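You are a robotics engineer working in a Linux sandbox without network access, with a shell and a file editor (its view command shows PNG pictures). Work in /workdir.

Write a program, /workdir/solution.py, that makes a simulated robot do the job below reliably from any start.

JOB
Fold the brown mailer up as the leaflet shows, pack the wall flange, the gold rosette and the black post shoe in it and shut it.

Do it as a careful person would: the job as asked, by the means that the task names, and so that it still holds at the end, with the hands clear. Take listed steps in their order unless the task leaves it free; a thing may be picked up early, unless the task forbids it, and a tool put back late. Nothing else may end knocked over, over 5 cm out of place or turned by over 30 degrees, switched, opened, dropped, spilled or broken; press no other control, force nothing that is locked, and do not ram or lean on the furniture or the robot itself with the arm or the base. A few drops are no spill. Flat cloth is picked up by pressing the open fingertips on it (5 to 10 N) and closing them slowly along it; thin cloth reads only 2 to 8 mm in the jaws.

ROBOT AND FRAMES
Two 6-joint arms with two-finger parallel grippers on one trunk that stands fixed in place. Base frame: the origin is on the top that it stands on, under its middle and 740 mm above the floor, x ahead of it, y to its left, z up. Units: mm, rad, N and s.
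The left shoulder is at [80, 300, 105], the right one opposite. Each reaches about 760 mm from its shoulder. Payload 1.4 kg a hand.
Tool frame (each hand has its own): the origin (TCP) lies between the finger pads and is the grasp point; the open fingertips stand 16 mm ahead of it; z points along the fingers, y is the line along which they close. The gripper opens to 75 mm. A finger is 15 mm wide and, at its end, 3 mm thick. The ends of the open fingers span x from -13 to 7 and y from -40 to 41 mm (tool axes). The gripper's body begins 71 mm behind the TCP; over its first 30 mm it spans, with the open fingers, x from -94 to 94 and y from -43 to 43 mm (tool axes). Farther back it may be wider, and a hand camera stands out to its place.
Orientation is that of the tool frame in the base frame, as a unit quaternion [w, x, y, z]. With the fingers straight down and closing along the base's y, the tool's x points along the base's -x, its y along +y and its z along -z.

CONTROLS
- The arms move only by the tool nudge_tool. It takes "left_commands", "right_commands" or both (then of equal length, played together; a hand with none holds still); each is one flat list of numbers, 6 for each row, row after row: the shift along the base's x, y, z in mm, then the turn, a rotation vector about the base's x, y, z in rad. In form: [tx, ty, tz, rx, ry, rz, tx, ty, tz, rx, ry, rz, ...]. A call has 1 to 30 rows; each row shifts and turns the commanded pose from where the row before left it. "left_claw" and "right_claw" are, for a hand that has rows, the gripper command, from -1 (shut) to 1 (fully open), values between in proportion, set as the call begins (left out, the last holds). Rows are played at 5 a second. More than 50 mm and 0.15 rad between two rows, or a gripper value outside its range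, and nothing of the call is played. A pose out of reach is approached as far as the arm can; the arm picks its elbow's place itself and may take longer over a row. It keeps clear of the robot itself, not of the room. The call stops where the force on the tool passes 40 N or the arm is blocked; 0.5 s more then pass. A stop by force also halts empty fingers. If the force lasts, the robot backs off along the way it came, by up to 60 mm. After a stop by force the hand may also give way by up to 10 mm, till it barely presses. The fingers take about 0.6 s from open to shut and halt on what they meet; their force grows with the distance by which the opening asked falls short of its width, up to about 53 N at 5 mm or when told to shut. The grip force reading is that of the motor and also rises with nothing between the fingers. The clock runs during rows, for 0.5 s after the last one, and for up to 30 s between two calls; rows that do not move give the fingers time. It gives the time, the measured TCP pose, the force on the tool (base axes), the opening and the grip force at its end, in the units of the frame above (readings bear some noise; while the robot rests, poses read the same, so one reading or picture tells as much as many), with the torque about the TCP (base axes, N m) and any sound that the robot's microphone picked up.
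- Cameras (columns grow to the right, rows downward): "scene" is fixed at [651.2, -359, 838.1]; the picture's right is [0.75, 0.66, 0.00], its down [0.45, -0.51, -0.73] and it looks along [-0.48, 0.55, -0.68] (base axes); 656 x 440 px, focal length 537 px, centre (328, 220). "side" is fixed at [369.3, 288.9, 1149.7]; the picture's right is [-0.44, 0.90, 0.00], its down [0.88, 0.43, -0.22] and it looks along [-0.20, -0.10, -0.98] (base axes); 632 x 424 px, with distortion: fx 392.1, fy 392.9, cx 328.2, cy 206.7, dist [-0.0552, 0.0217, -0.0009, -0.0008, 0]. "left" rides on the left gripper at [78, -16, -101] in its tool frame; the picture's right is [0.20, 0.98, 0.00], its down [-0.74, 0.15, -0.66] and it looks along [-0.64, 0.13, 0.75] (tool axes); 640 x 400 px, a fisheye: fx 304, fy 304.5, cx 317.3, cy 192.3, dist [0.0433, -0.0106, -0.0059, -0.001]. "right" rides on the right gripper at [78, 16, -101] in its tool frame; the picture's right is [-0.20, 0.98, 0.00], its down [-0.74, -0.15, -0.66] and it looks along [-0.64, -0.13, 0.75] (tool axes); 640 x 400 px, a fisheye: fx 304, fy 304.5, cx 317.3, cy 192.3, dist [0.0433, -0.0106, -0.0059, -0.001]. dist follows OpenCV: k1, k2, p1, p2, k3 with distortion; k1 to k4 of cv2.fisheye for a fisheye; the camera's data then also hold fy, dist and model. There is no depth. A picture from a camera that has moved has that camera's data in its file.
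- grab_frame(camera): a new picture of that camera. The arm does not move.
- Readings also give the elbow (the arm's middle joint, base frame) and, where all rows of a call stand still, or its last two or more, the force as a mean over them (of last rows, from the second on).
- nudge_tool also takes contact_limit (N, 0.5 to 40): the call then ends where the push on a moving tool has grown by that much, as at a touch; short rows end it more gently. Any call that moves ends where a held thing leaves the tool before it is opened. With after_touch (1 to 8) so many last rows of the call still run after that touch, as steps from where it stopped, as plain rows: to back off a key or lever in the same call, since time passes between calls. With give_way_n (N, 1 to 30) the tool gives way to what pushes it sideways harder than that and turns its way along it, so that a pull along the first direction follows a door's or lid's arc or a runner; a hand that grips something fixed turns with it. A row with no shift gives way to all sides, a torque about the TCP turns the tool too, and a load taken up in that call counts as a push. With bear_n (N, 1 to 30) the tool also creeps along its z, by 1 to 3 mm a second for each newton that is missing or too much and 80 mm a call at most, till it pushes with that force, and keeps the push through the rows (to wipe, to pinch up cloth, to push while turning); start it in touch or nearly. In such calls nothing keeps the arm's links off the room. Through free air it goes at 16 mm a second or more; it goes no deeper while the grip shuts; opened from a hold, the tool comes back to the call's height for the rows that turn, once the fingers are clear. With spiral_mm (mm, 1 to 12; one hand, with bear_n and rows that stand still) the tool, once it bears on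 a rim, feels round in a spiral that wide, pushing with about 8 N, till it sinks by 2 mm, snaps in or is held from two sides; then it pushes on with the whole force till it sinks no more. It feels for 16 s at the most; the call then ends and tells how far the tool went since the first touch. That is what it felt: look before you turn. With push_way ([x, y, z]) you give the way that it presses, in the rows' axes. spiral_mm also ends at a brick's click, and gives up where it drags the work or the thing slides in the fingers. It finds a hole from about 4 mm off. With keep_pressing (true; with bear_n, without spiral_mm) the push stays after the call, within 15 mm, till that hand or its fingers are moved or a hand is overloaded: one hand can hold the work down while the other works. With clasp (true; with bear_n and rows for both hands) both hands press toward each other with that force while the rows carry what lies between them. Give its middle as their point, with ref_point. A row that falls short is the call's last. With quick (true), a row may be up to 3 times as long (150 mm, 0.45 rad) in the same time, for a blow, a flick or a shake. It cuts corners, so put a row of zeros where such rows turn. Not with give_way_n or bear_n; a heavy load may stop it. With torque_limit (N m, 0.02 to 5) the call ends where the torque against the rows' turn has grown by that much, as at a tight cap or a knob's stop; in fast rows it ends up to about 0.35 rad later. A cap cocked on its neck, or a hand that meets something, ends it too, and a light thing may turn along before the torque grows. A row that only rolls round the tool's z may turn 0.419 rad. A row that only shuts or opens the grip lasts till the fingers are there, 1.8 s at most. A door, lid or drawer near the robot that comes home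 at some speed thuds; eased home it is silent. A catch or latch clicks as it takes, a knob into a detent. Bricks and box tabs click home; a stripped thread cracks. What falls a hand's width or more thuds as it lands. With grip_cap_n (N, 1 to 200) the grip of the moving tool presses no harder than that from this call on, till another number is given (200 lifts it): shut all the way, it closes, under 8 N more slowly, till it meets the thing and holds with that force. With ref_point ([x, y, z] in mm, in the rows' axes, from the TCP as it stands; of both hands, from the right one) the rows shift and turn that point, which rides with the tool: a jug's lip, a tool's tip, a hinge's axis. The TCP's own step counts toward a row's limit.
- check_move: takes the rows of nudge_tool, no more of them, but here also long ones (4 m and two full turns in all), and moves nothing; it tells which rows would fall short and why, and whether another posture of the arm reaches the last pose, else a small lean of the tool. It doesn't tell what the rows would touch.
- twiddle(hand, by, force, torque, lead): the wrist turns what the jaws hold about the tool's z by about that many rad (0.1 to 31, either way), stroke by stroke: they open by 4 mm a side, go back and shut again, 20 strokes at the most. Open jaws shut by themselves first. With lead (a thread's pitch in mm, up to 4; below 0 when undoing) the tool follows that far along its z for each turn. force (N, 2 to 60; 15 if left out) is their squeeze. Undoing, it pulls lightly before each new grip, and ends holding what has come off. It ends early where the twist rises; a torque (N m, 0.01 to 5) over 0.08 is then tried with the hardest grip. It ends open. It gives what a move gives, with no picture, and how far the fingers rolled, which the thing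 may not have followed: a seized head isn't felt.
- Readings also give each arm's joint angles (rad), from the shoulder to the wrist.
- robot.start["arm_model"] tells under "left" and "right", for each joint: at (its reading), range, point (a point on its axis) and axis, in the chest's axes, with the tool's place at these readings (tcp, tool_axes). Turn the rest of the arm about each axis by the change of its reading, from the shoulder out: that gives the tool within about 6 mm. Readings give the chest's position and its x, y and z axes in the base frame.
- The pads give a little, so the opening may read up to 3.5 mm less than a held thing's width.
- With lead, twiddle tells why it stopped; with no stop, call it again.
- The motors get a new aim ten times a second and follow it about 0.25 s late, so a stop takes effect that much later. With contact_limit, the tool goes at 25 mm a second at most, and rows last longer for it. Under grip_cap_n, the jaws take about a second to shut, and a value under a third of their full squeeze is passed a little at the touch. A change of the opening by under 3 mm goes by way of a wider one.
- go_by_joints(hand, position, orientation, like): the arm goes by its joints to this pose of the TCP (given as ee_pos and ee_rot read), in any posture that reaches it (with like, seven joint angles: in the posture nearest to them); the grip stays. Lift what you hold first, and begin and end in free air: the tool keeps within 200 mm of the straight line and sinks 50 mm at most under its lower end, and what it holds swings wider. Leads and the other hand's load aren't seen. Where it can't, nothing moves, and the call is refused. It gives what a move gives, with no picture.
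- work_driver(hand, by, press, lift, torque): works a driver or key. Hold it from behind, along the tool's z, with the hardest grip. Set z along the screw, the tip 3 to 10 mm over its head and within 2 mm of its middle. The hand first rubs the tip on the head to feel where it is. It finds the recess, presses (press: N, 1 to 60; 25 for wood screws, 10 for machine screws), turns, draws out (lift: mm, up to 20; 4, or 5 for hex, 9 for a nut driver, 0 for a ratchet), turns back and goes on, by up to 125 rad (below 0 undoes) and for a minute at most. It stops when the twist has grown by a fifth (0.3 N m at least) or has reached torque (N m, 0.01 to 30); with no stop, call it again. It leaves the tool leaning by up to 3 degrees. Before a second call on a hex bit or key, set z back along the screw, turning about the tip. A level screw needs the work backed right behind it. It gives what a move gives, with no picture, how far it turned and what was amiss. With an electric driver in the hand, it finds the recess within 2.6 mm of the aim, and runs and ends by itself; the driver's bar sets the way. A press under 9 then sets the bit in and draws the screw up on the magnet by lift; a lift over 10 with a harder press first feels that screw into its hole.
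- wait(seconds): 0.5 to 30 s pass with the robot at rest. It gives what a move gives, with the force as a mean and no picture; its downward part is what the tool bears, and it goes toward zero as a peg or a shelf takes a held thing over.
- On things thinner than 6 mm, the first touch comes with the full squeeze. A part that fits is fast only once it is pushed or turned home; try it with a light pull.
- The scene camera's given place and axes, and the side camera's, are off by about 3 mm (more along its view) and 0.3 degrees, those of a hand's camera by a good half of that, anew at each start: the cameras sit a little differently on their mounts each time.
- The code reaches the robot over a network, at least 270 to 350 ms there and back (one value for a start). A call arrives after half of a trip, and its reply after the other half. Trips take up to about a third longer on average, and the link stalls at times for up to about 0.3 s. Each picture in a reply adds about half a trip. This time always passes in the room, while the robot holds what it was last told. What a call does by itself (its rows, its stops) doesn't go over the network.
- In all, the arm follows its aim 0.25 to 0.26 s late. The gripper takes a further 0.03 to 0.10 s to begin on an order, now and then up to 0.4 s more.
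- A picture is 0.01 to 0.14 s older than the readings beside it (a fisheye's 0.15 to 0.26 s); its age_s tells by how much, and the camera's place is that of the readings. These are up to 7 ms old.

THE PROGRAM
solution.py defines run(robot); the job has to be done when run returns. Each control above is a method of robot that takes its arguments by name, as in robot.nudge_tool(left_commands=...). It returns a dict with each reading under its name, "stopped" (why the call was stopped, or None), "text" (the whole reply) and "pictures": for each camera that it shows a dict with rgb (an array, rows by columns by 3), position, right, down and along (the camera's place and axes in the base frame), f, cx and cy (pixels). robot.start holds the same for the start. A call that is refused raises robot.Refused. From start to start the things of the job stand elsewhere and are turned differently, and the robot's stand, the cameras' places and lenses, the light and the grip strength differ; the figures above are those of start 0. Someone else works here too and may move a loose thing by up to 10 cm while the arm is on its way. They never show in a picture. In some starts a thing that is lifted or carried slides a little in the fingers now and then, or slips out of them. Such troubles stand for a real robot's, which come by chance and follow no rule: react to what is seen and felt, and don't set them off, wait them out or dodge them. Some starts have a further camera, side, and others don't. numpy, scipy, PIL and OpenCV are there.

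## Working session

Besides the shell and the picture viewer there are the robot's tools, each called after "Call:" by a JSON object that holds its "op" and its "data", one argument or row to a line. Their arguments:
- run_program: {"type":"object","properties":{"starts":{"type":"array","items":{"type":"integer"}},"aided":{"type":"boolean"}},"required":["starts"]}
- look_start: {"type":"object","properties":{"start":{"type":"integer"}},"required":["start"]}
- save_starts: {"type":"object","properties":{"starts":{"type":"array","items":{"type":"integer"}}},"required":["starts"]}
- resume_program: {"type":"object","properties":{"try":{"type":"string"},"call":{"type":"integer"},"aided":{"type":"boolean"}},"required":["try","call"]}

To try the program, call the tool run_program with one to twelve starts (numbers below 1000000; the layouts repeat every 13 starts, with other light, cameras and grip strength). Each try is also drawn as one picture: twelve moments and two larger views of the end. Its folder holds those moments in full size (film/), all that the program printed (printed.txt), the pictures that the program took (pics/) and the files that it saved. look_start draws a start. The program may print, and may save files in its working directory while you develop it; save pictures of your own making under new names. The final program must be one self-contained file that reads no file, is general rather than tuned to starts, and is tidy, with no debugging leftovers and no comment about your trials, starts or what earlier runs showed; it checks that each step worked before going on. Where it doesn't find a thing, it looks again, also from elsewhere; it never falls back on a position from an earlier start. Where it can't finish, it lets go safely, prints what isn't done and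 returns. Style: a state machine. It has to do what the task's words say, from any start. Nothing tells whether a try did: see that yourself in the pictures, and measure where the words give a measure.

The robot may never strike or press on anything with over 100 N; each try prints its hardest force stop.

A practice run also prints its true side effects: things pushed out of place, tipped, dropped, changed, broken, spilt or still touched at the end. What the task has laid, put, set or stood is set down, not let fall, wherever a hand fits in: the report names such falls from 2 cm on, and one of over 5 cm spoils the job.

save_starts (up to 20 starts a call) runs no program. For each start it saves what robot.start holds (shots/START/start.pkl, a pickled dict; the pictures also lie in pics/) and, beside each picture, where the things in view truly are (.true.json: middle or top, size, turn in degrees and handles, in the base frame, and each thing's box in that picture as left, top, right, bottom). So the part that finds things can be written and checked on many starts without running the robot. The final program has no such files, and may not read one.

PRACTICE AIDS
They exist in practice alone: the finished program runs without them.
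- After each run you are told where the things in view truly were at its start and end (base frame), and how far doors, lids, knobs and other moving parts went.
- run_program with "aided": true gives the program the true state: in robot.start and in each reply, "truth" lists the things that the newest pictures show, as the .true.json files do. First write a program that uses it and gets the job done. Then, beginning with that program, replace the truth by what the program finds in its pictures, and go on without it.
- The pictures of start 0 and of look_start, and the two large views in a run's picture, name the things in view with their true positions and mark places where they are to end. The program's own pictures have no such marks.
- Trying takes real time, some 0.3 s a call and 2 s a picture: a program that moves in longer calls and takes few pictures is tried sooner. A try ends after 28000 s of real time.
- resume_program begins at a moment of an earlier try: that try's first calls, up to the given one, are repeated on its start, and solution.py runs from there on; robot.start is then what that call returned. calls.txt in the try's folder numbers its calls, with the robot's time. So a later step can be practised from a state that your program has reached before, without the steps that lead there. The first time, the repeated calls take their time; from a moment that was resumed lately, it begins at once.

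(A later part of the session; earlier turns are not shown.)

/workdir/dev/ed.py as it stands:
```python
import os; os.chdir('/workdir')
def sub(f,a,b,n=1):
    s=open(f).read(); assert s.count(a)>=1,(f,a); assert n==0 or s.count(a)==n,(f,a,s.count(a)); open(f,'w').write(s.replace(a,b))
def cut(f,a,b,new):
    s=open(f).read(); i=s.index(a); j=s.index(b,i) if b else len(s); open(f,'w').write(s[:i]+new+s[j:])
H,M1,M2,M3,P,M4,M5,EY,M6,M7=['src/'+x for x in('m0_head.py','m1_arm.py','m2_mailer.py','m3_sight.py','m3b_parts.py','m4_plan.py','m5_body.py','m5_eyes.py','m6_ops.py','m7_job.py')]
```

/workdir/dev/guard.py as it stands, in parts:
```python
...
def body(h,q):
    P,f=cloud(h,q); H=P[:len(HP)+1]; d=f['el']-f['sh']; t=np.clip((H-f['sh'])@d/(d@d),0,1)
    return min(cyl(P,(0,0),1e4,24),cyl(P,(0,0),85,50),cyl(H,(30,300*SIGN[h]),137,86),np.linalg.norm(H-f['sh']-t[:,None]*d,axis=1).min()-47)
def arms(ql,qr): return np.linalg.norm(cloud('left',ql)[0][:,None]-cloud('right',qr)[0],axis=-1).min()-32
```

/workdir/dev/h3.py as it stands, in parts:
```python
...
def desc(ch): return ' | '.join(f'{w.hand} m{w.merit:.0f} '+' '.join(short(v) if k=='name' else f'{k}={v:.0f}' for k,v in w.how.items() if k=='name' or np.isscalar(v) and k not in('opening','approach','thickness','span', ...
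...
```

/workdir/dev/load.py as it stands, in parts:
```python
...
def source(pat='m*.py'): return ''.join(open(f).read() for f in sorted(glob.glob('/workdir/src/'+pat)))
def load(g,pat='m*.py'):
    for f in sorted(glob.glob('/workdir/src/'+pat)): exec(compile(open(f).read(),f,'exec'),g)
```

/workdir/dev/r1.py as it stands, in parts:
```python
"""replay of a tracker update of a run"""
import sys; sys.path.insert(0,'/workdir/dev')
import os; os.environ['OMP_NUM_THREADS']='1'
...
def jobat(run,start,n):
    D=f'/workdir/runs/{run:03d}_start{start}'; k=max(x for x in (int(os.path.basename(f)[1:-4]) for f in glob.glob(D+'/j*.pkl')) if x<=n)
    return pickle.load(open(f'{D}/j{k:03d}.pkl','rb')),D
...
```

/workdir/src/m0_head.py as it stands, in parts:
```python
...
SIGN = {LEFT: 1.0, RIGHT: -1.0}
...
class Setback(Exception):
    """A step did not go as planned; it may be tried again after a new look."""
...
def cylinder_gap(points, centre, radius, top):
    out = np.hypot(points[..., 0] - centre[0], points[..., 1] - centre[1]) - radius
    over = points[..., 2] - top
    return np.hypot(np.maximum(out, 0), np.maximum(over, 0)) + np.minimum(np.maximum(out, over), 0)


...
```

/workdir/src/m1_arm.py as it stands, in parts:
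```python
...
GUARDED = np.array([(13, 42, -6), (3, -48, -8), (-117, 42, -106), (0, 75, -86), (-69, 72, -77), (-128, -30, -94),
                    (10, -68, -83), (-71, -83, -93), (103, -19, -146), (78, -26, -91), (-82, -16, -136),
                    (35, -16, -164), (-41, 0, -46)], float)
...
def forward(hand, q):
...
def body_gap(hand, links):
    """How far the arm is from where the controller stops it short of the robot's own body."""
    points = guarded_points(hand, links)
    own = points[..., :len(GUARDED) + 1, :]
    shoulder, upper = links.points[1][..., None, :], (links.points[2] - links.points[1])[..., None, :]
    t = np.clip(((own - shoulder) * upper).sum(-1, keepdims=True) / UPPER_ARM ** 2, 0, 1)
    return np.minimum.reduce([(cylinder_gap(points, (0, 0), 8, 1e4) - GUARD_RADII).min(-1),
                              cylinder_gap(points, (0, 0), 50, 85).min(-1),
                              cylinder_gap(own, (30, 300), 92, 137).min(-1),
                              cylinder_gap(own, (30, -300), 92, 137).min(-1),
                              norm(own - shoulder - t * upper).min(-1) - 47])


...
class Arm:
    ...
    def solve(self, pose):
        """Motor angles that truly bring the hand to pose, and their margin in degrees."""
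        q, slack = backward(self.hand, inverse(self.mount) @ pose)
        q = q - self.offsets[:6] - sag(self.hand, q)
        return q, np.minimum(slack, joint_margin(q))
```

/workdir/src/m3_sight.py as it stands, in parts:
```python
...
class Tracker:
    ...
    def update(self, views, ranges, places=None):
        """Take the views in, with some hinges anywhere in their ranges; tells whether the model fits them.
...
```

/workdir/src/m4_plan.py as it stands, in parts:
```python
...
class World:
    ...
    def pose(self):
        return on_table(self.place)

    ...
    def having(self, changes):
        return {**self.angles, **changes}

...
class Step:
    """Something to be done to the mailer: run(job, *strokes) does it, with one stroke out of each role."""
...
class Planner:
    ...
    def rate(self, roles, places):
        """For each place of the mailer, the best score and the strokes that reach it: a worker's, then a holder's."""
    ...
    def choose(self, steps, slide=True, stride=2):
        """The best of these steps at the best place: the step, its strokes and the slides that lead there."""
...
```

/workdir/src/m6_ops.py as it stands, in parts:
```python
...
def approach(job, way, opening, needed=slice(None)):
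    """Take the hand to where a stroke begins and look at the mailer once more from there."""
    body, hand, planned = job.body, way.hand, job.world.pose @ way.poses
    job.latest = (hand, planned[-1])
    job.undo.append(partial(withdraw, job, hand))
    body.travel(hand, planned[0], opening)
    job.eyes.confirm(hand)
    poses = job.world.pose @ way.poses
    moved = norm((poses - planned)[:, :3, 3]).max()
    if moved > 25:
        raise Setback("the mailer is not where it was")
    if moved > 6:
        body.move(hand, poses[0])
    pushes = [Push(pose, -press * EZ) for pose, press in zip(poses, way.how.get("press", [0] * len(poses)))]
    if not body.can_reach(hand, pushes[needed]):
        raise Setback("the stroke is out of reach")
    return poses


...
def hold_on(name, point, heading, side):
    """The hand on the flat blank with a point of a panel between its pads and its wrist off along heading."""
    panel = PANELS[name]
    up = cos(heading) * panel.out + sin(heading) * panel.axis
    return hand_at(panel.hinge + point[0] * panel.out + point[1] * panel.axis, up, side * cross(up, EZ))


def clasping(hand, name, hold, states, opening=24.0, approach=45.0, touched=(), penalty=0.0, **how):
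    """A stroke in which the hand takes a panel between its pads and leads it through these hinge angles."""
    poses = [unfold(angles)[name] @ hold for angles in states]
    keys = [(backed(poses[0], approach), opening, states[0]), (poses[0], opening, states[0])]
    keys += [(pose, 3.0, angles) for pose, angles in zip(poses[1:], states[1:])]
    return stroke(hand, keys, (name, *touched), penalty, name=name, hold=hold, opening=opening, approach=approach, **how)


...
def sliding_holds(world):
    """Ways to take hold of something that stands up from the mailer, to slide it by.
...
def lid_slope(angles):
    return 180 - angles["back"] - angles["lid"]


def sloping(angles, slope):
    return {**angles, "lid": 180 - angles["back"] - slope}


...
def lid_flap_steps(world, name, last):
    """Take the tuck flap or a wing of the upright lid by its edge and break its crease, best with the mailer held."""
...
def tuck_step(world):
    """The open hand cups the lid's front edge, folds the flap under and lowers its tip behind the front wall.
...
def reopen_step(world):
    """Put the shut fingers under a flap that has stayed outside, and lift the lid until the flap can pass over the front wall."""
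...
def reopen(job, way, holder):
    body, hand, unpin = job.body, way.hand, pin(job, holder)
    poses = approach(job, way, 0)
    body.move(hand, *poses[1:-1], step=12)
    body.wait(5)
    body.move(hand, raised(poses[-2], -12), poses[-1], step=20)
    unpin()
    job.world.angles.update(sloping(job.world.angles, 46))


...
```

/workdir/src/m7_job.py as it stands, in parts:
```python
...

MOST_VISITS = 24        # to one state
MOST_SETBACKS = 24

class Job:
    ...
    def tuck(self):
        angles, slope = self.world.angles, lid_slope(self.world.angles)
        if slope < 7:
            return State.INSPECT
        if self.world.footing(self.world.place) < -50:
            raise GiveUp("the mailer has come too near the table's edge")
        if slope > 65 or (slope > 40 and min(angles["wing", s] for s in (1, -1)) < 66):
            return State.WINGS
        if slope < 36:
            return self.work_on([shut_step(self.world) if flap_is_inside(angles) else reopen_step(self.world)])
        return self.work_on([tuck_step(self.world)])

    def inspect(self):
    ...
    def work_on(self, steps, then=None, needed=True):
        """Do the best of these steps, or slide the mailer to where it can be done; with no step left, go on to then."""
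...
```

```bash
cd /workdir; cat src/m5_eyes.py; cat dev/x2.py | head -60
```

```text
# ------------------------------------------------------------------------------------- looking

ANYWHERE = grid(range(40, 300, 16), range(-330, 331, 16), range(0, 360, 6))        # places of the mailer
NEARBY = grid(range(-132, 133, 12), range(-132, 133, 12), range(-60, 61, 6))
TABLE_MIDDLE, TABLE_REACH = vec(180, 0, 0), (240, 760)
TOUR = grid((230, 20), (560, 280, -280, -560), [0])[[0, 4, 1, 3, 7, 2]]
SURE = 0.5      # a part that fits this well is taken to be there


class Eyes:
    """Takes pictures and brings the world up to date with them."""

    def __init__(self, body, world):
        self.body, self.world = body, world
        pictures = body.robot.start["pictures"]
        self.cameras = {name: Camera(name, body.arms.get(name)) for name in pictures}
        self.mounts = {hand: View(self.cameras[hand], pictures[hand], body.arms).mount for hand in HANDS}
        self.tracker = None

    def view(self, name):
        return View(self.cameras[name], self.body.robot.grab_frame(camera=name)["pictures"][name], self.body.arms)

    def fixed_views(self):
        return [self.view(name) for name in self.cameras if name not in HANDS]

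    def view_of(self, hand, points, unlike=(), steep=25):
        """Take the hand to where its camera sees these points well; returns the view from there in a list, if it got there."""
        others = [view.q for view in unlike if view.camera.name == hand]
        pose = self.body.planner.vantage(hand, self.mounts[hand], points, others, steep)
        if pose is not None:
            with suppress(Setback):
                self.body.travel(hand, pose, 75)
                self.body.wait(0.5)
                return [self.view(hand)]
        return []

    def mailer_points(self):
        return carry(self.world.pose, card_points(self.world.angles))

    def survey(self, with_hands):
        """Find the flat blank, and learn from it how the arms and cameras truly stand."""
        tracker = self.tracker = Tracker(self.world, list(self.cameras.values()))
        self.world.place = None
        views = self.fixed_views()
        for hand in HANDS if with_hands else ():
            views += self.view_of(hand, TABLE_MIDDLE + 200 * RING)
            self.body.park(hand)
        self.world.place = TABLE_MIDDLE
        if not tracker.update(views, {}, ANYWHERE):
            self.world.place = None
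            raise Setback("the mailer is not to be seen")
        for hand in HANDS:
            taken, fitted = [], 0
            for _ in range(5):
                for view in self.view_of(hand, self.mailer_points(), taken):
                    taken.append(view)
                    if not fitted:
                        tracker.align_wrist(view)
                    fitted += tracker.update([view], {})
            self.body.park(hand)
            if fitted < 3 or not tracker.update(self.fixed_views(), {}):
                raise Setback("the mailer did not lie still for the survey")

    def look(self, hands, ranges):
        """Find the mailer again after these hands have worked on it; ranges tell what has become of some of its hinges."""
        world, tracker, ranges = self.world, self.tracker, dict(ranges)
        raised_lid = world.angles["back"] > 10
        tracker.loosen({name: 10 if name in ranges else 3 if name == "lid" and raised_lid else 2 if abs(world.angles[name]) > 5 else 0.7
                        for name in free_hinges(world.angles)})
        tracker.loosen({"place": (5, 5, 2.5), **{arm: Arm.drift for arm in self.body.arms.values()}})
        views, taken, found = [self.view(hand) for hand in hands], [], False
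        for hand in (hands[0], hands[0], OTHER[hands[0]]):
            fresh = self.view_of(hand, self.mailer_points(), taken)
            views, taken = views + fresh + (self.fixed_views() if ranges or taken or not fresh else []), taken + fresh
            if tracker.update(views, ranges) or (not found and self.find_again(views + self.fixed_views(), ranges)):
                views, found = [], True
                if not ranges:
                    return
            ranges = {name: (low - 10, high + 10) for name, (low, high) in ranges.items()}
        if not found:
            raise Unseen("the mailer cannot be made out")

    def find_again(self, views, ranges):
        self.tracker.loosen({"place": (20, 20, 6)})
        return self.tracker.update(views, ranges, self.world.place + NEARBY)

    def confirm(self, hand):
        """A last look before a stroke, since the mailer may have been moved while the hand was on its way."""
        tracker, views = self.tracker, [self.view(hand)]
        tracker.loosen({"place": (1.5, 1.5, 0.5), self.body.arms[hand]: Arm.drift})
        tracker.loosen({name: 1.0 for name in free_hinges(self.world.angles) if abs(self.world.angles[name]) > 5 or name == "lid"})
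        if tracker.support(views)[0] < 40 or not tracker.update(views, {}):
            views += self.fixed_views()
            if tracker.support(views)[0] > 60 and not tracker.update(views, {}):
                raise Setback("the mailer is not where it was")

    def confirm_part(self, hand, name):
        """The same for a part."""
        planned = self.world.parts[name]
        spot, fit = find_part([self.view(hand)], name, planned + grid(range(-12, 13, 4), range(-12, 13, 4), [0]))
        self.world.parts[name] = spot
        if fit < SURE - 0.05 or norm(spot - planned) > 16:
            raise Lost(name)

    def find_parts(self, names):
        """Look for parts from close by: where they were, where the fixed cameras suggest, and then all over the table.

        The flange comes last, since the others are as round as it and it has no colour of its own."""
        world, missing, taken = self.world, [name for name in (ROSETTE, SHOE, FLANGE) if name in names], []

        def search(views, name, centre, reach):
            return find_part(views, name, world.spots(centre, reach, set(world.parts) - set(missing)))

        def guesses():
            yield from [world.parts[name] for name in missing if name in world.parts]
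            views = self.fixed_views()
            for _ in range(3):
                yield search(views, missing[0], TABLE_MIDDLE, TABLE_REACH)[0]
            yield from TOUR

        for guess in guesses():
            hand = LEFT if guess[1] > 0 else RIGHT
            self.body.park(OTHER[hand])
            for view in self.view_of(hand, guess + 120 * RING, taken, 55):
                taken.append(view)
                for name in list(missing):
                    spot, fit = search([view], name, guess, 200)
                    if fit < SURE + 0.05:
                        break
                    world.parts[name] = spot
                    missing.remove(name)
            if not missing:
                return
        raise GiveUp("not to be found: the " + ", the ".join(missing))

    def sees_packed(self, hand, name):
        """Whether a part shows in the mailer."""
        world, views = self.world, [self.view(hand)]
        spots = world.spots(world.pose[:3, 3], 90, set(PARTS) - {name})
        spots = spots[world.holds(spots)]
        for tries in itertools.count():
            if find_part(views[-1:], name, spots)[1] > SURE - 0.05:
                return True
            if tries == 2:
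                return False
            views += self.view_of(hand, spots[::20], views, 70)
import h3,os
from d import *
import d
log=h3.log
def T(j,tag=''):
    h3.S.seen=set()
    for c in('side','scene'):
        if c in j.eyes.cameras: j.body.robot.grab_frame(camera=c)
    a=h3.S.true.angles; f=lambda n:f"{short(n)}={a[n]:.0f}{'' if n in h3.S.seen else '?'}"
    log('  T',h3.S.n,tag,*[f(n) for n in ['front','back','lid','tuck',('wing',1),('wing',-1)]],h3.S.true.place,'tilt',h3.S.tilt)
def A(j,pick=None):
    w=j.world; body=j.body; step=wings_step(w)
    if pick: step.roles=[[x for x in r if pick(x.how)] for r in step.roles]
    step,ways,legs=body.planner.choose([step],slide=False); log(h3.desc(ways))
    body.park(OTHER[ways[-1].hand])
    for way in reversed(ways): approach(j,way,way.how['opening'])
    poses={way.hand:w.pose@way.poses for way in ways}; log(w.place)
    body.move_both({h:p[1:2] for h,p in poses.items()}); T(j,'beside')
    body.move_both({h:[p[2]]*4 for h,p in poses.items()},step=8); T(j,'in')
    for h in HANDS: j.body.robot.grab_frame(camera=h)
    for k in(2,3,4):
        for i in range(3):
            body.move_both({h:[blend(p[k],p[k+1],3)[i]] for h,p in poses.items()},step=8); T(j,f'{k}.{i+1}')
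    raise h3.Stop('end')
def B(j):
    j.state=State.LID_FLAPS
    old=j.body.wait
    def wait(s):
        old(s)
        if s>=5: T(j,'held')
    Body.wait=lambda self,s,o=Body.wait:(o(self,s),T(j,'held') if s>=5 else 0)[0]
def C(j):
    j.state=State.LID_FLAPS
    def bring(job,*ways):
        body=job.body
        for way in reversed(ways): approach(job,way,way.how['opening'])
        poses={way.hand:job.world.pose@way.poses for way in ways}
        body.move_both({h:p[1:2] for h,p in poses.items()})
        body.move_both({h:[p[2]]*4 for h,p in poses.items()},step=8); T(j,'in')
        for k in range(2,7):
            n=2 if k<5 else 1
            for i in range(n):
                body.move_both({h:[blend(p[k],p[k+1],n)[i]] for h,p in poses.items()},step=8); T(j,f'{k}.{i+1}')
        body.move_both({h:p[8:] for h,p in poses.items()},step=15)
        job.world.angles.update(sloping(job.world.angles, 52) | {("wing", s): 88.0 for s in (1, -1)})
    d.bring_wings_in=bring
    def play(self,*a,o=Body.play,**k):
        r=o(self,*a,**k)
        if j.state==State.TUCK and h3.callers().startswith('tuck_in') and 'travel' not in h3.callers(): T(j)
        return r
    Body.play=play
    d.MOST_SETBACKS=1
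def D(j):
    if int(os.getcwd().split('start')[-1]) in (15603,15607):
        old=Job.tuck
        def tuck(s):
            if s.visits[s.state]==1:
                log('forced outside'); return s.work_on([shut_step(s.world)])
            return old(s)
        Job.tuck=tuck
```

```bash
cd /workdir; cat > dev/e1.py <<'E'
from ed import *
sub(M1,'''                              cylinder_gap(own, (30, -300), 92, 137).min(-1),
''','''                              cylinder_gap(own, (30, -300), 92, 137).min(-1),
                              cylinder_gap(points[..., len(GUARDED):, :], (70, -305 * SIGN[hand]), 136, 300).min(-1),
''')
sub(M1,'''short of the robot's own body."""''','''short of the robot's body and the other upper arm."""''')
sub(M6,'''        raise Setback("the stroke is out of reach")''','''        body.planner.shunned += [job.latest] * 2
        raise Setback("the stroke is out of reach")''')
sub(M6,'''    job.world.angles.update(sloping(job.world.angles, 46))''','''    job.world.angles.update(sloping(job.world.angles, 46), tuck=28.0)''')
sub(M7,'MOST_VISITS = 24 ','MOST_VISITS = 40 ')
sub(M7,'MOST_SETBACKS = 24','MOST_SETBACKS = 30')
sub(M7,'''        return self.work_on([tuck_step(self.world)])
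''','''        flattened = lid_flap_steps(self.world, "tuck", 98) if angles["tuck"] < 47 else []
        return self.work_on([replace(step, worth=step.worth + 30) for step in flattened] + [tuck_step(self.world)])
''')
E
python3 dev/e1.py 2>&1 || (cd dev; python3 e1.py); cat > /tmp/g2.py <<'E'
import sys; sys.path.insert(0,'/workdir/dev')
from r1 import *
for s,n in ((15603,776),(15607,968),(15607,1023),(15607,1087)):
    j,D=jobat(86,s,n); w=j.world; pl=j.body.planner; w.angles['tuck']=25
    steps=[replace(st,worth=st.worth+30) for st in lid_flap_steps(w,'tuck',98)]+[tuck_step(w)]
    t=time.time(); st,ways,legs=pl.choose(steps); print(s,n,st and st.name,ways and h3.desc(ways),len(legs),time.time()-t)
j,D=jobat(86,15607,1123); w=j.world; pl=j.body.planner
st=reopen_step(w); print([max(x.merit for x in r) for r in st.roles], w.angles)
for r in st.roles: print(pl.rate([r],w.place[None])[0])
E
./R /tmp/g2.py; awk 'length>125{print FILENAME":"FNR": "length}' src/*.py | wc -l;  awk 'length>130{print FILENAME":"FNR": "length}' src/*.py | wc -l; awk 'length>120{print FILENAME":"FNR": "length}' src/*.py | wc -l; python3 -m pyflakes --version; python3 -m pycodestyle --version
```

```text
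15603 776 tuck the flap in right m20 spot=0 lean=42 [ -6. -14. 184.] | left m21 s=-1 lean=40 tilt=0 [-94. -20.  76.] 0 2.0002286434173584
15607 968 tuck the flap in right m24 spot=15 lean=35 [  9. -15. 182.] | left m21 s=-1 lean=40 tilt=0 [-94. -20.  76.] 0 1.9964697360992432
15607 1023 tuck the flap in right m24 spot=15 lean=35 [  9.  -6. 189.] | left m21 s=-1 lean=40 tilt=0 [-94. -20.  76.] 0 4.171897649765015
15607 1087 tuck the flap in right m24 spot=15 lean=35 [  9.  -6. 188.] | left m21 s=-1 lean=40 tilt=0 [-94. -20.  76.] 0 4.289754867553711
[20.2, 22.0] {'front': np.float64(86.99682103418719), 'back': np.float64(84.71170453163379), 'lid': np.float64(71.96903928813163), 'tuck': np.float64(20.030487259060767), ('front ear', 1): np.float64(89.81094034402797), ('back ear', 1): np.float64(89.3288131624154), ('wing', 1): np.float64(88.35355981446764), ('outer', 1): np.float64(90.02665779268342), ('top', 1): np.float64(88.55940935233913), ('inner', 1): np.float64(90.24851989428053), ('front ear', -1): np.float64(89.63933635986507), ('back ear', -1): np.float64(89.75419758349523), ('wing', -1): np.float64(87.62324286383412), ('outer', -1): np.float64(90.04949931830983), ('top', -1): np.float64(89.67155082507328), ('inner', -1): np.float64(89.64509570916239)}
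[20.6]
[25.3]
51
28
85
python3.13: No module named pyflakes
python3.13: No module named pycodestyle
```

```bash
cd /workdir; cat > /tmp/g2.py <<'E'
import sys; sys.path.insert(0,'/workdir/dev')
from r1 import *
for s,n in ((15603,776),(15607,968)):
    j,D=jobat(86,s,n); w=j.world; pl=j.body.planner; w.angles['tuck']=25
    print(lid_slope(w.angles))
    for last in (98,90):
      for spot in ((32,56),(42,64),(42,56)):
        row=[]
        for heading in (50,60,70,80,90,100):
          ways=[]
          states=[w.having({'tuck':a}) for a in np.linspace(25,last,5)]
          for hand,sg,side,lid in itertools.product(HANDS,(1,-1),(1,-1),(0,-8)):
            course=states[:1]+[{**a,'lid':a['lid']+lid} for a in states[1:]]
            ways.append(clasping(hand,'tuck',hold_on('tuck',(spot[0],sg*spot[1]),sg*heading,side),course,penalty=-lid/2))
          row.append((round(max(x.merit for x in ways)),round(pl.rate([ways],w.place[None])[0][0])))
        print(last,spot,row)
E
./R /tmp/g2.py
```

```text
52.94961403827986
98 (32, 56) [(4, 0), (6, 0), (4, 0), (5, 0), (4, 0), (2, 0)]
98 (42, 64) [(12, 0), (14, 0), (14, 0), (12, 0), (11, 0), (9, 0)]
98 (42, 56) [(9, 0), (10, 0), (8, 0), (7, 0), (6, 0), (3, 0)]
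90 (32, 56) [(18, 0), (16, 0), (15, 0), (13, 0), (10, 0), (6, 0)]
90 (42, 64) [(25, 0), (25, 0), (25, 0), (25, 0), (22, 0), (19, 0)]
90 (42, 56) [(18, 0), (21, 0), (21, 0), (18, 0), (15, 0), (10, 0)]
51.80700446289994
98 (32, 56) [(6, 0), (5, 0), (5, 0), (6, 0), (5, 0), (3, 0)]
98 (42, 64) [(13, 0), (15, 0), (14, 0), (12, 0), (11, 0), (9, 0)]
98 (42, 56) [(11, 0), (9, 0), (8, 0), (8, 0), (7, 0), (4, 0)]
90 (32, 56) [(18, 0), (17, 0), (16, 0), (13, 0), (10, 0), (6, 0)]
90 (42, 64) [(25, 0), (25, 0), (25, 0), (25, 0), (22, 0), (19, 0)]
90 (42, 56) [(17, 0), (22, 0), (19, 0), (19, 0), (16, 0), (11, 0)]
```

```bash
cd /workdir; cat > /tmp/g2.py <<'E'
import sys; sys.path.insert(0,'/workdir/dev')
from r1 import *
for s,n in ((15603,776),(15607,968)):
    j,D=jobat(86,s,n); w=j.world; pl=j.body.planner; w.angles['tuck']=25
    print(lid_slope(w.angles),w.place,max(x.merit for x in sliding_holds(w)))
    ways=[]; last=92
    states=[w.having({'tuck':a}) for a in np.linspace(25,last,5)]
    for hand,sg,side,lid,heading in itertools.product(HANDS,(1,-1),(1,-1),(0,-8),(50,70,90,105)):
        course=states[:1]+[{**a,'lid':a['lid']+lid} for a in states[1:]]
        ways.append(clasping(hand,'tuck',hold_on('tuck',(42,sg*64),sg*heading,side),course,penalty=-lid/2,heading=heading,side=side*sg))
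    st,ways2,legs=pl.choose([Step('a',None,[ways],states)]); print(st and h3.desc(ways2),[l[1][-1] for l in legs])
    for x in ways:
        if x.hand==RIGHT and x.poses[1][0,3]>0 and x.merit>15:
            q,m=j.body.arms[RIGHT].solve(w.pose@x.poses); print(x.how['heading'],x.how['side'],round(x.merit),np.degrees(q[[1,-1]]).round().tolist(),m.min().round(),body_gap(RIGHT,forward(RIGHT,q)).min().round())
E
./R /tmp/g2.py
```

```text
52.94961403827986 [217.3   5.9 -91. ] -0.13739583998003013
None []
70 1 18 [[71.0, -71.0, 163.0, 6.0, 91.0, -63.0], [64.0, 103.0, 183.0, -208.0, 82.0, -125.0]] -120.0 -31.0
90 1 19 [[37.0, -68.0, 173.0, -16.0, 39.0, -61.0], [35.0, 50.0, 192.0, -153.0, 37.0, -128.0]] -65.0 8.0
70 1 18 [[71.0, -71.0, 163.0, 6.0, 91.0, -63.0], [63.0, 109.0, 189.0, -219.0, 83.0, -118.0]] -131.0 -32.0
90 1 15 [[37.0, -68.0, 173.0, -16.0, 39.0, -61.0], [33.0, -16.0, 188.0, -83.0, 35.0, -120.0]] -13.0 27.0
50 -1 25 [[61.0, -70.0, 162.0, 16.0, 99.0, 115.0], [56.0, 100.0, 182.0, -216.0, 91.0, 59.0]] -128.0 -35.0
70 -1 22 [[31.0, -61.0, 170.0, -8.0, 51.0, 109.0], [30.0, 45.0, 188.0, -160.0, 49.0, 65.0]] -72.0 7.0
50 -1 21 [[61.0, -70.0, 162.0, 16.0, 99.0, 115.0], [54.0, 103.0, 188.0, -220.0, 92.0, 65.0]] -132.0 -40.0
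70 -1 18 [[31.0, -61.0, 170.0, -8.0, 51.0, 109.0], [28.0, 6.0, 186.0, -116.0, 48.0, 70.0]] -28.0 37.0
51.80700446289994 [ 189.5   -7.5 -100.2] -0.18252841209802106
None []
70 1 15 [[113.0, -65.0, 162.0, 7.0, 139.0, -52.0], [105.0, 104.0, 180.0, -210.0, 128.0, -138.0]] -122.0 -40.0
90 1 19 [[83.0, -92.0, 172.0, 11.0, 92.0, -62.0], [74.0, -157.0, 186.0, 61.0, 83.0, -129.0]] -69.0 -20.0
70 1 18 [[113.0, -65.0, 162.0, 7.0, 139.0, -52.0], [104.0, 110.0, 187.0, -220.0, 129.0, -129.0]] -132.0 -37.0
90 1 15 [[83.0, -92.0, 172.0, 11.0, 92.0, -62.0], [69.0, -129.0, 185.0, 34.0, 78.0, -121.0]] -41.0 -12.0
50 -1 24 [[109.0, -64.0, 158.0, 34.0, 149.0, 146.0], [100.0, 105.0, 177.0, -229.0, 135.0, 29.0]] -141.0 -41.0
70 -1 23 [[68.0, -92.0, 171.0, 20.0, 95.0, 118.0], [61.0, -166.0, 186.0, 57.0, 86.0, 53.0]] -78.0 -15.0
90 -1 15 [[31.0, -74.0, 182.0, -18.0, 40.0, 118.0], [31.0, -73.0, 182.0, -18.0, 40.0, 51.0]] -8.0 -4.0
50 -1 21 [[109.0, -64.0, 158.0, 34.0, 149.0, 146.0], [98.0, -248.0, 184.0, 123.0, 138.0, 40.0]] -160.0 -32.0
70 -1 19 [[68.0, -92.0, 171.0, 20.0, 95.0, 118.0], [55.0, -132.0, 186.0, 25.0, 81.0, 62.0]] -44.0 -4.0
```

```bash
cd /workdir; cat > dev/e1.py <<'E'
from ed import *
sub(M7,'''        flattened = lid_flap_steps(self.world, "tuck", 98) if angles["tuck"] < 47 else []
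        return self.work_on([replace(step, worth=step.worth + 30) for step in flattened] + [tuck_step(self.world)])
''','''        return self.work_on([tuck_step(self.world)])
''')
E
python3 dev/e1.py; awk 'length>128{print FILENAME":"FNR":"$0}' src/*.py; cat > /tmp/un.py <<'E'
import sys,ast,re; sys.path.insert(0,'/workdir/dev'); import load
s=load.source(); t=ast.parse(s)
names=set()
for n in ast.walk(t):
    if isinstance(n,(ast.FunctionDef,ast.ClassDef)): names.add(n.name)
    if isinstance(n,ast.alias): names.add(n.asname or n.name)
    if isinstance(n,ast.Attribute) and isinstance(n.ctx,ast.Store): names.add(n.attr)
for n in t.body:
    if isinstance(n,ast.Assign):
        for x in ast.walk(n):
            if isinstance(x,ast.Name) and isinstance(x.ctx,ast.Store): names.add(x.id)
print([n for n in names if len(re.findall(r'\b'+n+r'\b',s))<2])
for f in ast.walk(t):
    if isinstance(f,ast.FunctionDef):
        st={x.id for x in ast.walk(f) if isinstance(x,ast.Name) and isinstance(x.ctx,ast.Store)}|{a.arg for a in f.args.args}
        ld={x.id for x in ast.walk(f) if isinstance(x,ast.Name) and isinstance(x.ctx,ast.Load)}
        if st-ld-{'_','self'}: print(f.name,st-ld-{'_'})
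keys=set()
for c in ast.walk(t):
    if isinstance(c,ast.Call) and getattr(c.func,'id','') in('stroke','clasping','wall_holds'): keys|={k.arg for k in c.keywords}
print([k for k in keys if k and f'"{k}"' not in s])
E
python3 /tmp/un.py
```

```text
src/m3_sight.py:6:                         + [(x, y, z, 45) for y in (300, -300) for x, z in ((60, 25), (60, 70), (70, 110), (20, 0), (85, 0))], float)
src/m3_sight.py:85:        """The way that the brightness changes at each pixel, as the cosine and sine of twice its angle; shorter where it is faint."""
src/m3_sight.py:195:        self.points, self.across, self.weights, self.panel = points[keep], across[keep], self.weights[keep], o.panel[picked[keep]]
src/m3_sight.py:239:            slopes[name] = [OUTLINE.hangs[self.panel, i] * self.turning(pose[:3, :3] @ panel.axis, carry(pose, panel.hinge[None]))]
src/m3_sight.py:240:        slopes[view] = slopes[camera] = [-self.shifting(axis) for axis in np.eye(3)] + [-self.turning(axis, 0) for axis in np.eye(3)]
src/m3_sight.py:284:        return np.concatenate([self.world.place, [self.world.angles[name] for name in HINGES]] + [d.offsets for d in self.devices])
src/m3b_parts.py:7:    """For a part at each spot: how much of it the view would show, how round the picture is there and how well its colour fits."""
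src/m3b_parts.py:34:        shown, rounds, tint = np.sum([np.concatenate([likeness(view, name, batch, slack) for batch in np.array_split(spots, len(spots) // 3000 + 1)], 1)
src/m4_plan.py:187:                    values = np.where(scores > 5, np.minimum(scores, 20 + scores / 15) + step.worth - 0.08 * effort[batch], -np.inf)
src/m4_plan.py:288:        axes = [now + step / stride * np.arange(stride * min(np.ceil((low - now) / step), 0), stride * max((high - now) // step, 0) + 1)
src/m4_plan.py:303:        self.toll = np.where(margin > 3, stride * (0.2 * np.maximum(20 - margin, 0) + 0.08 * np.maximum(15 - self.room, 0)), 1e6)
src/m4_plan.py:314:            padded = np.pad(np.pad(cost, ((0, 0), (1, 1), (1, 1), (0, 0)), constant_values=1e6), ((0, 0),) * 3 + ((1, 1),), "wrap")
src/m4_plan.py:331:                cells = [((cell[0] + i, cell[1] + j, (cell[2] + k) % cost.shape[2]), length[cell]) for (i, j, k), length in self.moves
src/m5_body.py:112:                short[LEFT if LEFT in key else RIGHT] = (int(row[1]) if row else 1, float(gap[1]) + 150 * float(gap[2]) if gap else 50)
src/m5_eyes.py:70:        tracker.loosen({name: 10 if name in ranges else 3 if name == "lid" and raised_lid else 2 if abs(world.angles[name]) > 5 else 0.7
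src/m5_eyes.py:93:        tracker.loosen({name: 1.0 for name in free_hinges(self.world.angles) if abs(self.world.angles[name]) > 5 or name == "lid"})
src/m6_ops.py:95:        ways.append(stroke(hand, keys, (name, panel.parent, "base"), (46 - roll) / 2 + tilt / 8, press=(0, 25, 25, 0), footing=pivot,
src/m6_ops.py:355:            return unfold(angles)[name] @ backed(hold_on(name, (out, s * (29.5 - up)), s * (leaning - back), side), -10), CARD, angles
src/m6_ops.py:362:                               hold=inverse(unfold(keys[-1][2])[name]) @ keys[-1][0], opening=24.0, lean=lean, swing=swing, up=up))
src/m6_ops.py:368:    return Step("raise the back wall", raise_back_wall, [back_wall_ways(world, (1, -1), (50, 60, 70), ((42, 24), (41, 35), (38, 46)), 14)], sweep)
src/m6_ops.py:375:    legs = [[Push(pose, -press * EZ) for pose in blend(a, b, 3)] for a, b, press in zip(poses[1:], poses[2:], way.how["press"][2:])]
src/m6_ops.py:421:        keys = [(side_hand(s, *at), at[4], {**upright, ("outer", s): outer, ("top", s): (slope - outer) / 2, ("inner", s): (slope - outer) / 2})
src/m6_ops.py:425:    holds = wall_holds(world, -s) if is_locked(world.angles, -s) else back_wall_ways(world, (-s,), (90,), ((36, 50), (33, 55)), 8)
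src/m6_ops.py:460:    """Bear on the wall's top with the palm while the pads lightly keep its tabs in line with their slots, then let it slip down.
src/m6_ops.py:511:            + [prise_step(world, ("inner", s)) for s in sides if flap_angle(angles, ("inner", s)) < 9 and angles["front ear", -s] >= 80])
src/m6_ops.py:542:        hands = [hand for hand in HANDS if planner.rate([[pick for pick in picks if pick.hand == hand]], np.zeros((1, 3)))[0][0] > 5]
src/m6_ops.py:545:            keys = [(shift(offset) @ pose, part.width + 6, world.angles) for offset in ((0, -0.7 * (y + 15), 90), 40 * EZ, 0 * EZ)]
src/m6_ops.py:749:        poses = [cupping(angles, "tuck", s * spot, reach, 70, s, lean, gap=gap) for angles, (*_, reach, gap) in zip(states, course)]
src/m6_ops.py:783:    """Put the shut fingers under a flap that has stayed outside, and lift the lid until the flap can pass over the front wall."""
src/m7_job.py:26:    """Each state has a method of its name. That does one step, if what was last seen calls for one, and returns the next state."""
src/m7_job.py:101:        return self.work_on([roll_in_step(self.world, s) for s in (1, -1) if not is_locked(self.world.angles, s)], State.STATION)
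src/m7_job.py:114:            if name in self.unsure or not self.world.holds(self.world.parts[name][None])[0] or self.eyes.sees_packed(self.latest[0], name):
src/m7_job.py:122:        due = [(name, last) for name, last in (("tuck", 98), (("wing", 1), 95), (("wing", -1), 95)) if self.world.angles[name] < 33]
src/m7_job.py:199:        ranges = {name: (span[0] - (6 if abs(span[0]) < 6 else 12), span[-1] + 20) for name, span in spans.items() if np.ptp(span) > 6}
['inspect', 'side_walls', 'lid_flaps', 'back_wall', '__post_init__']
shut_step {'s'}
['skew', 'approach', 'lean', 'swing', 'penalty', 'out', 'up', 'spot', 'heading']
```

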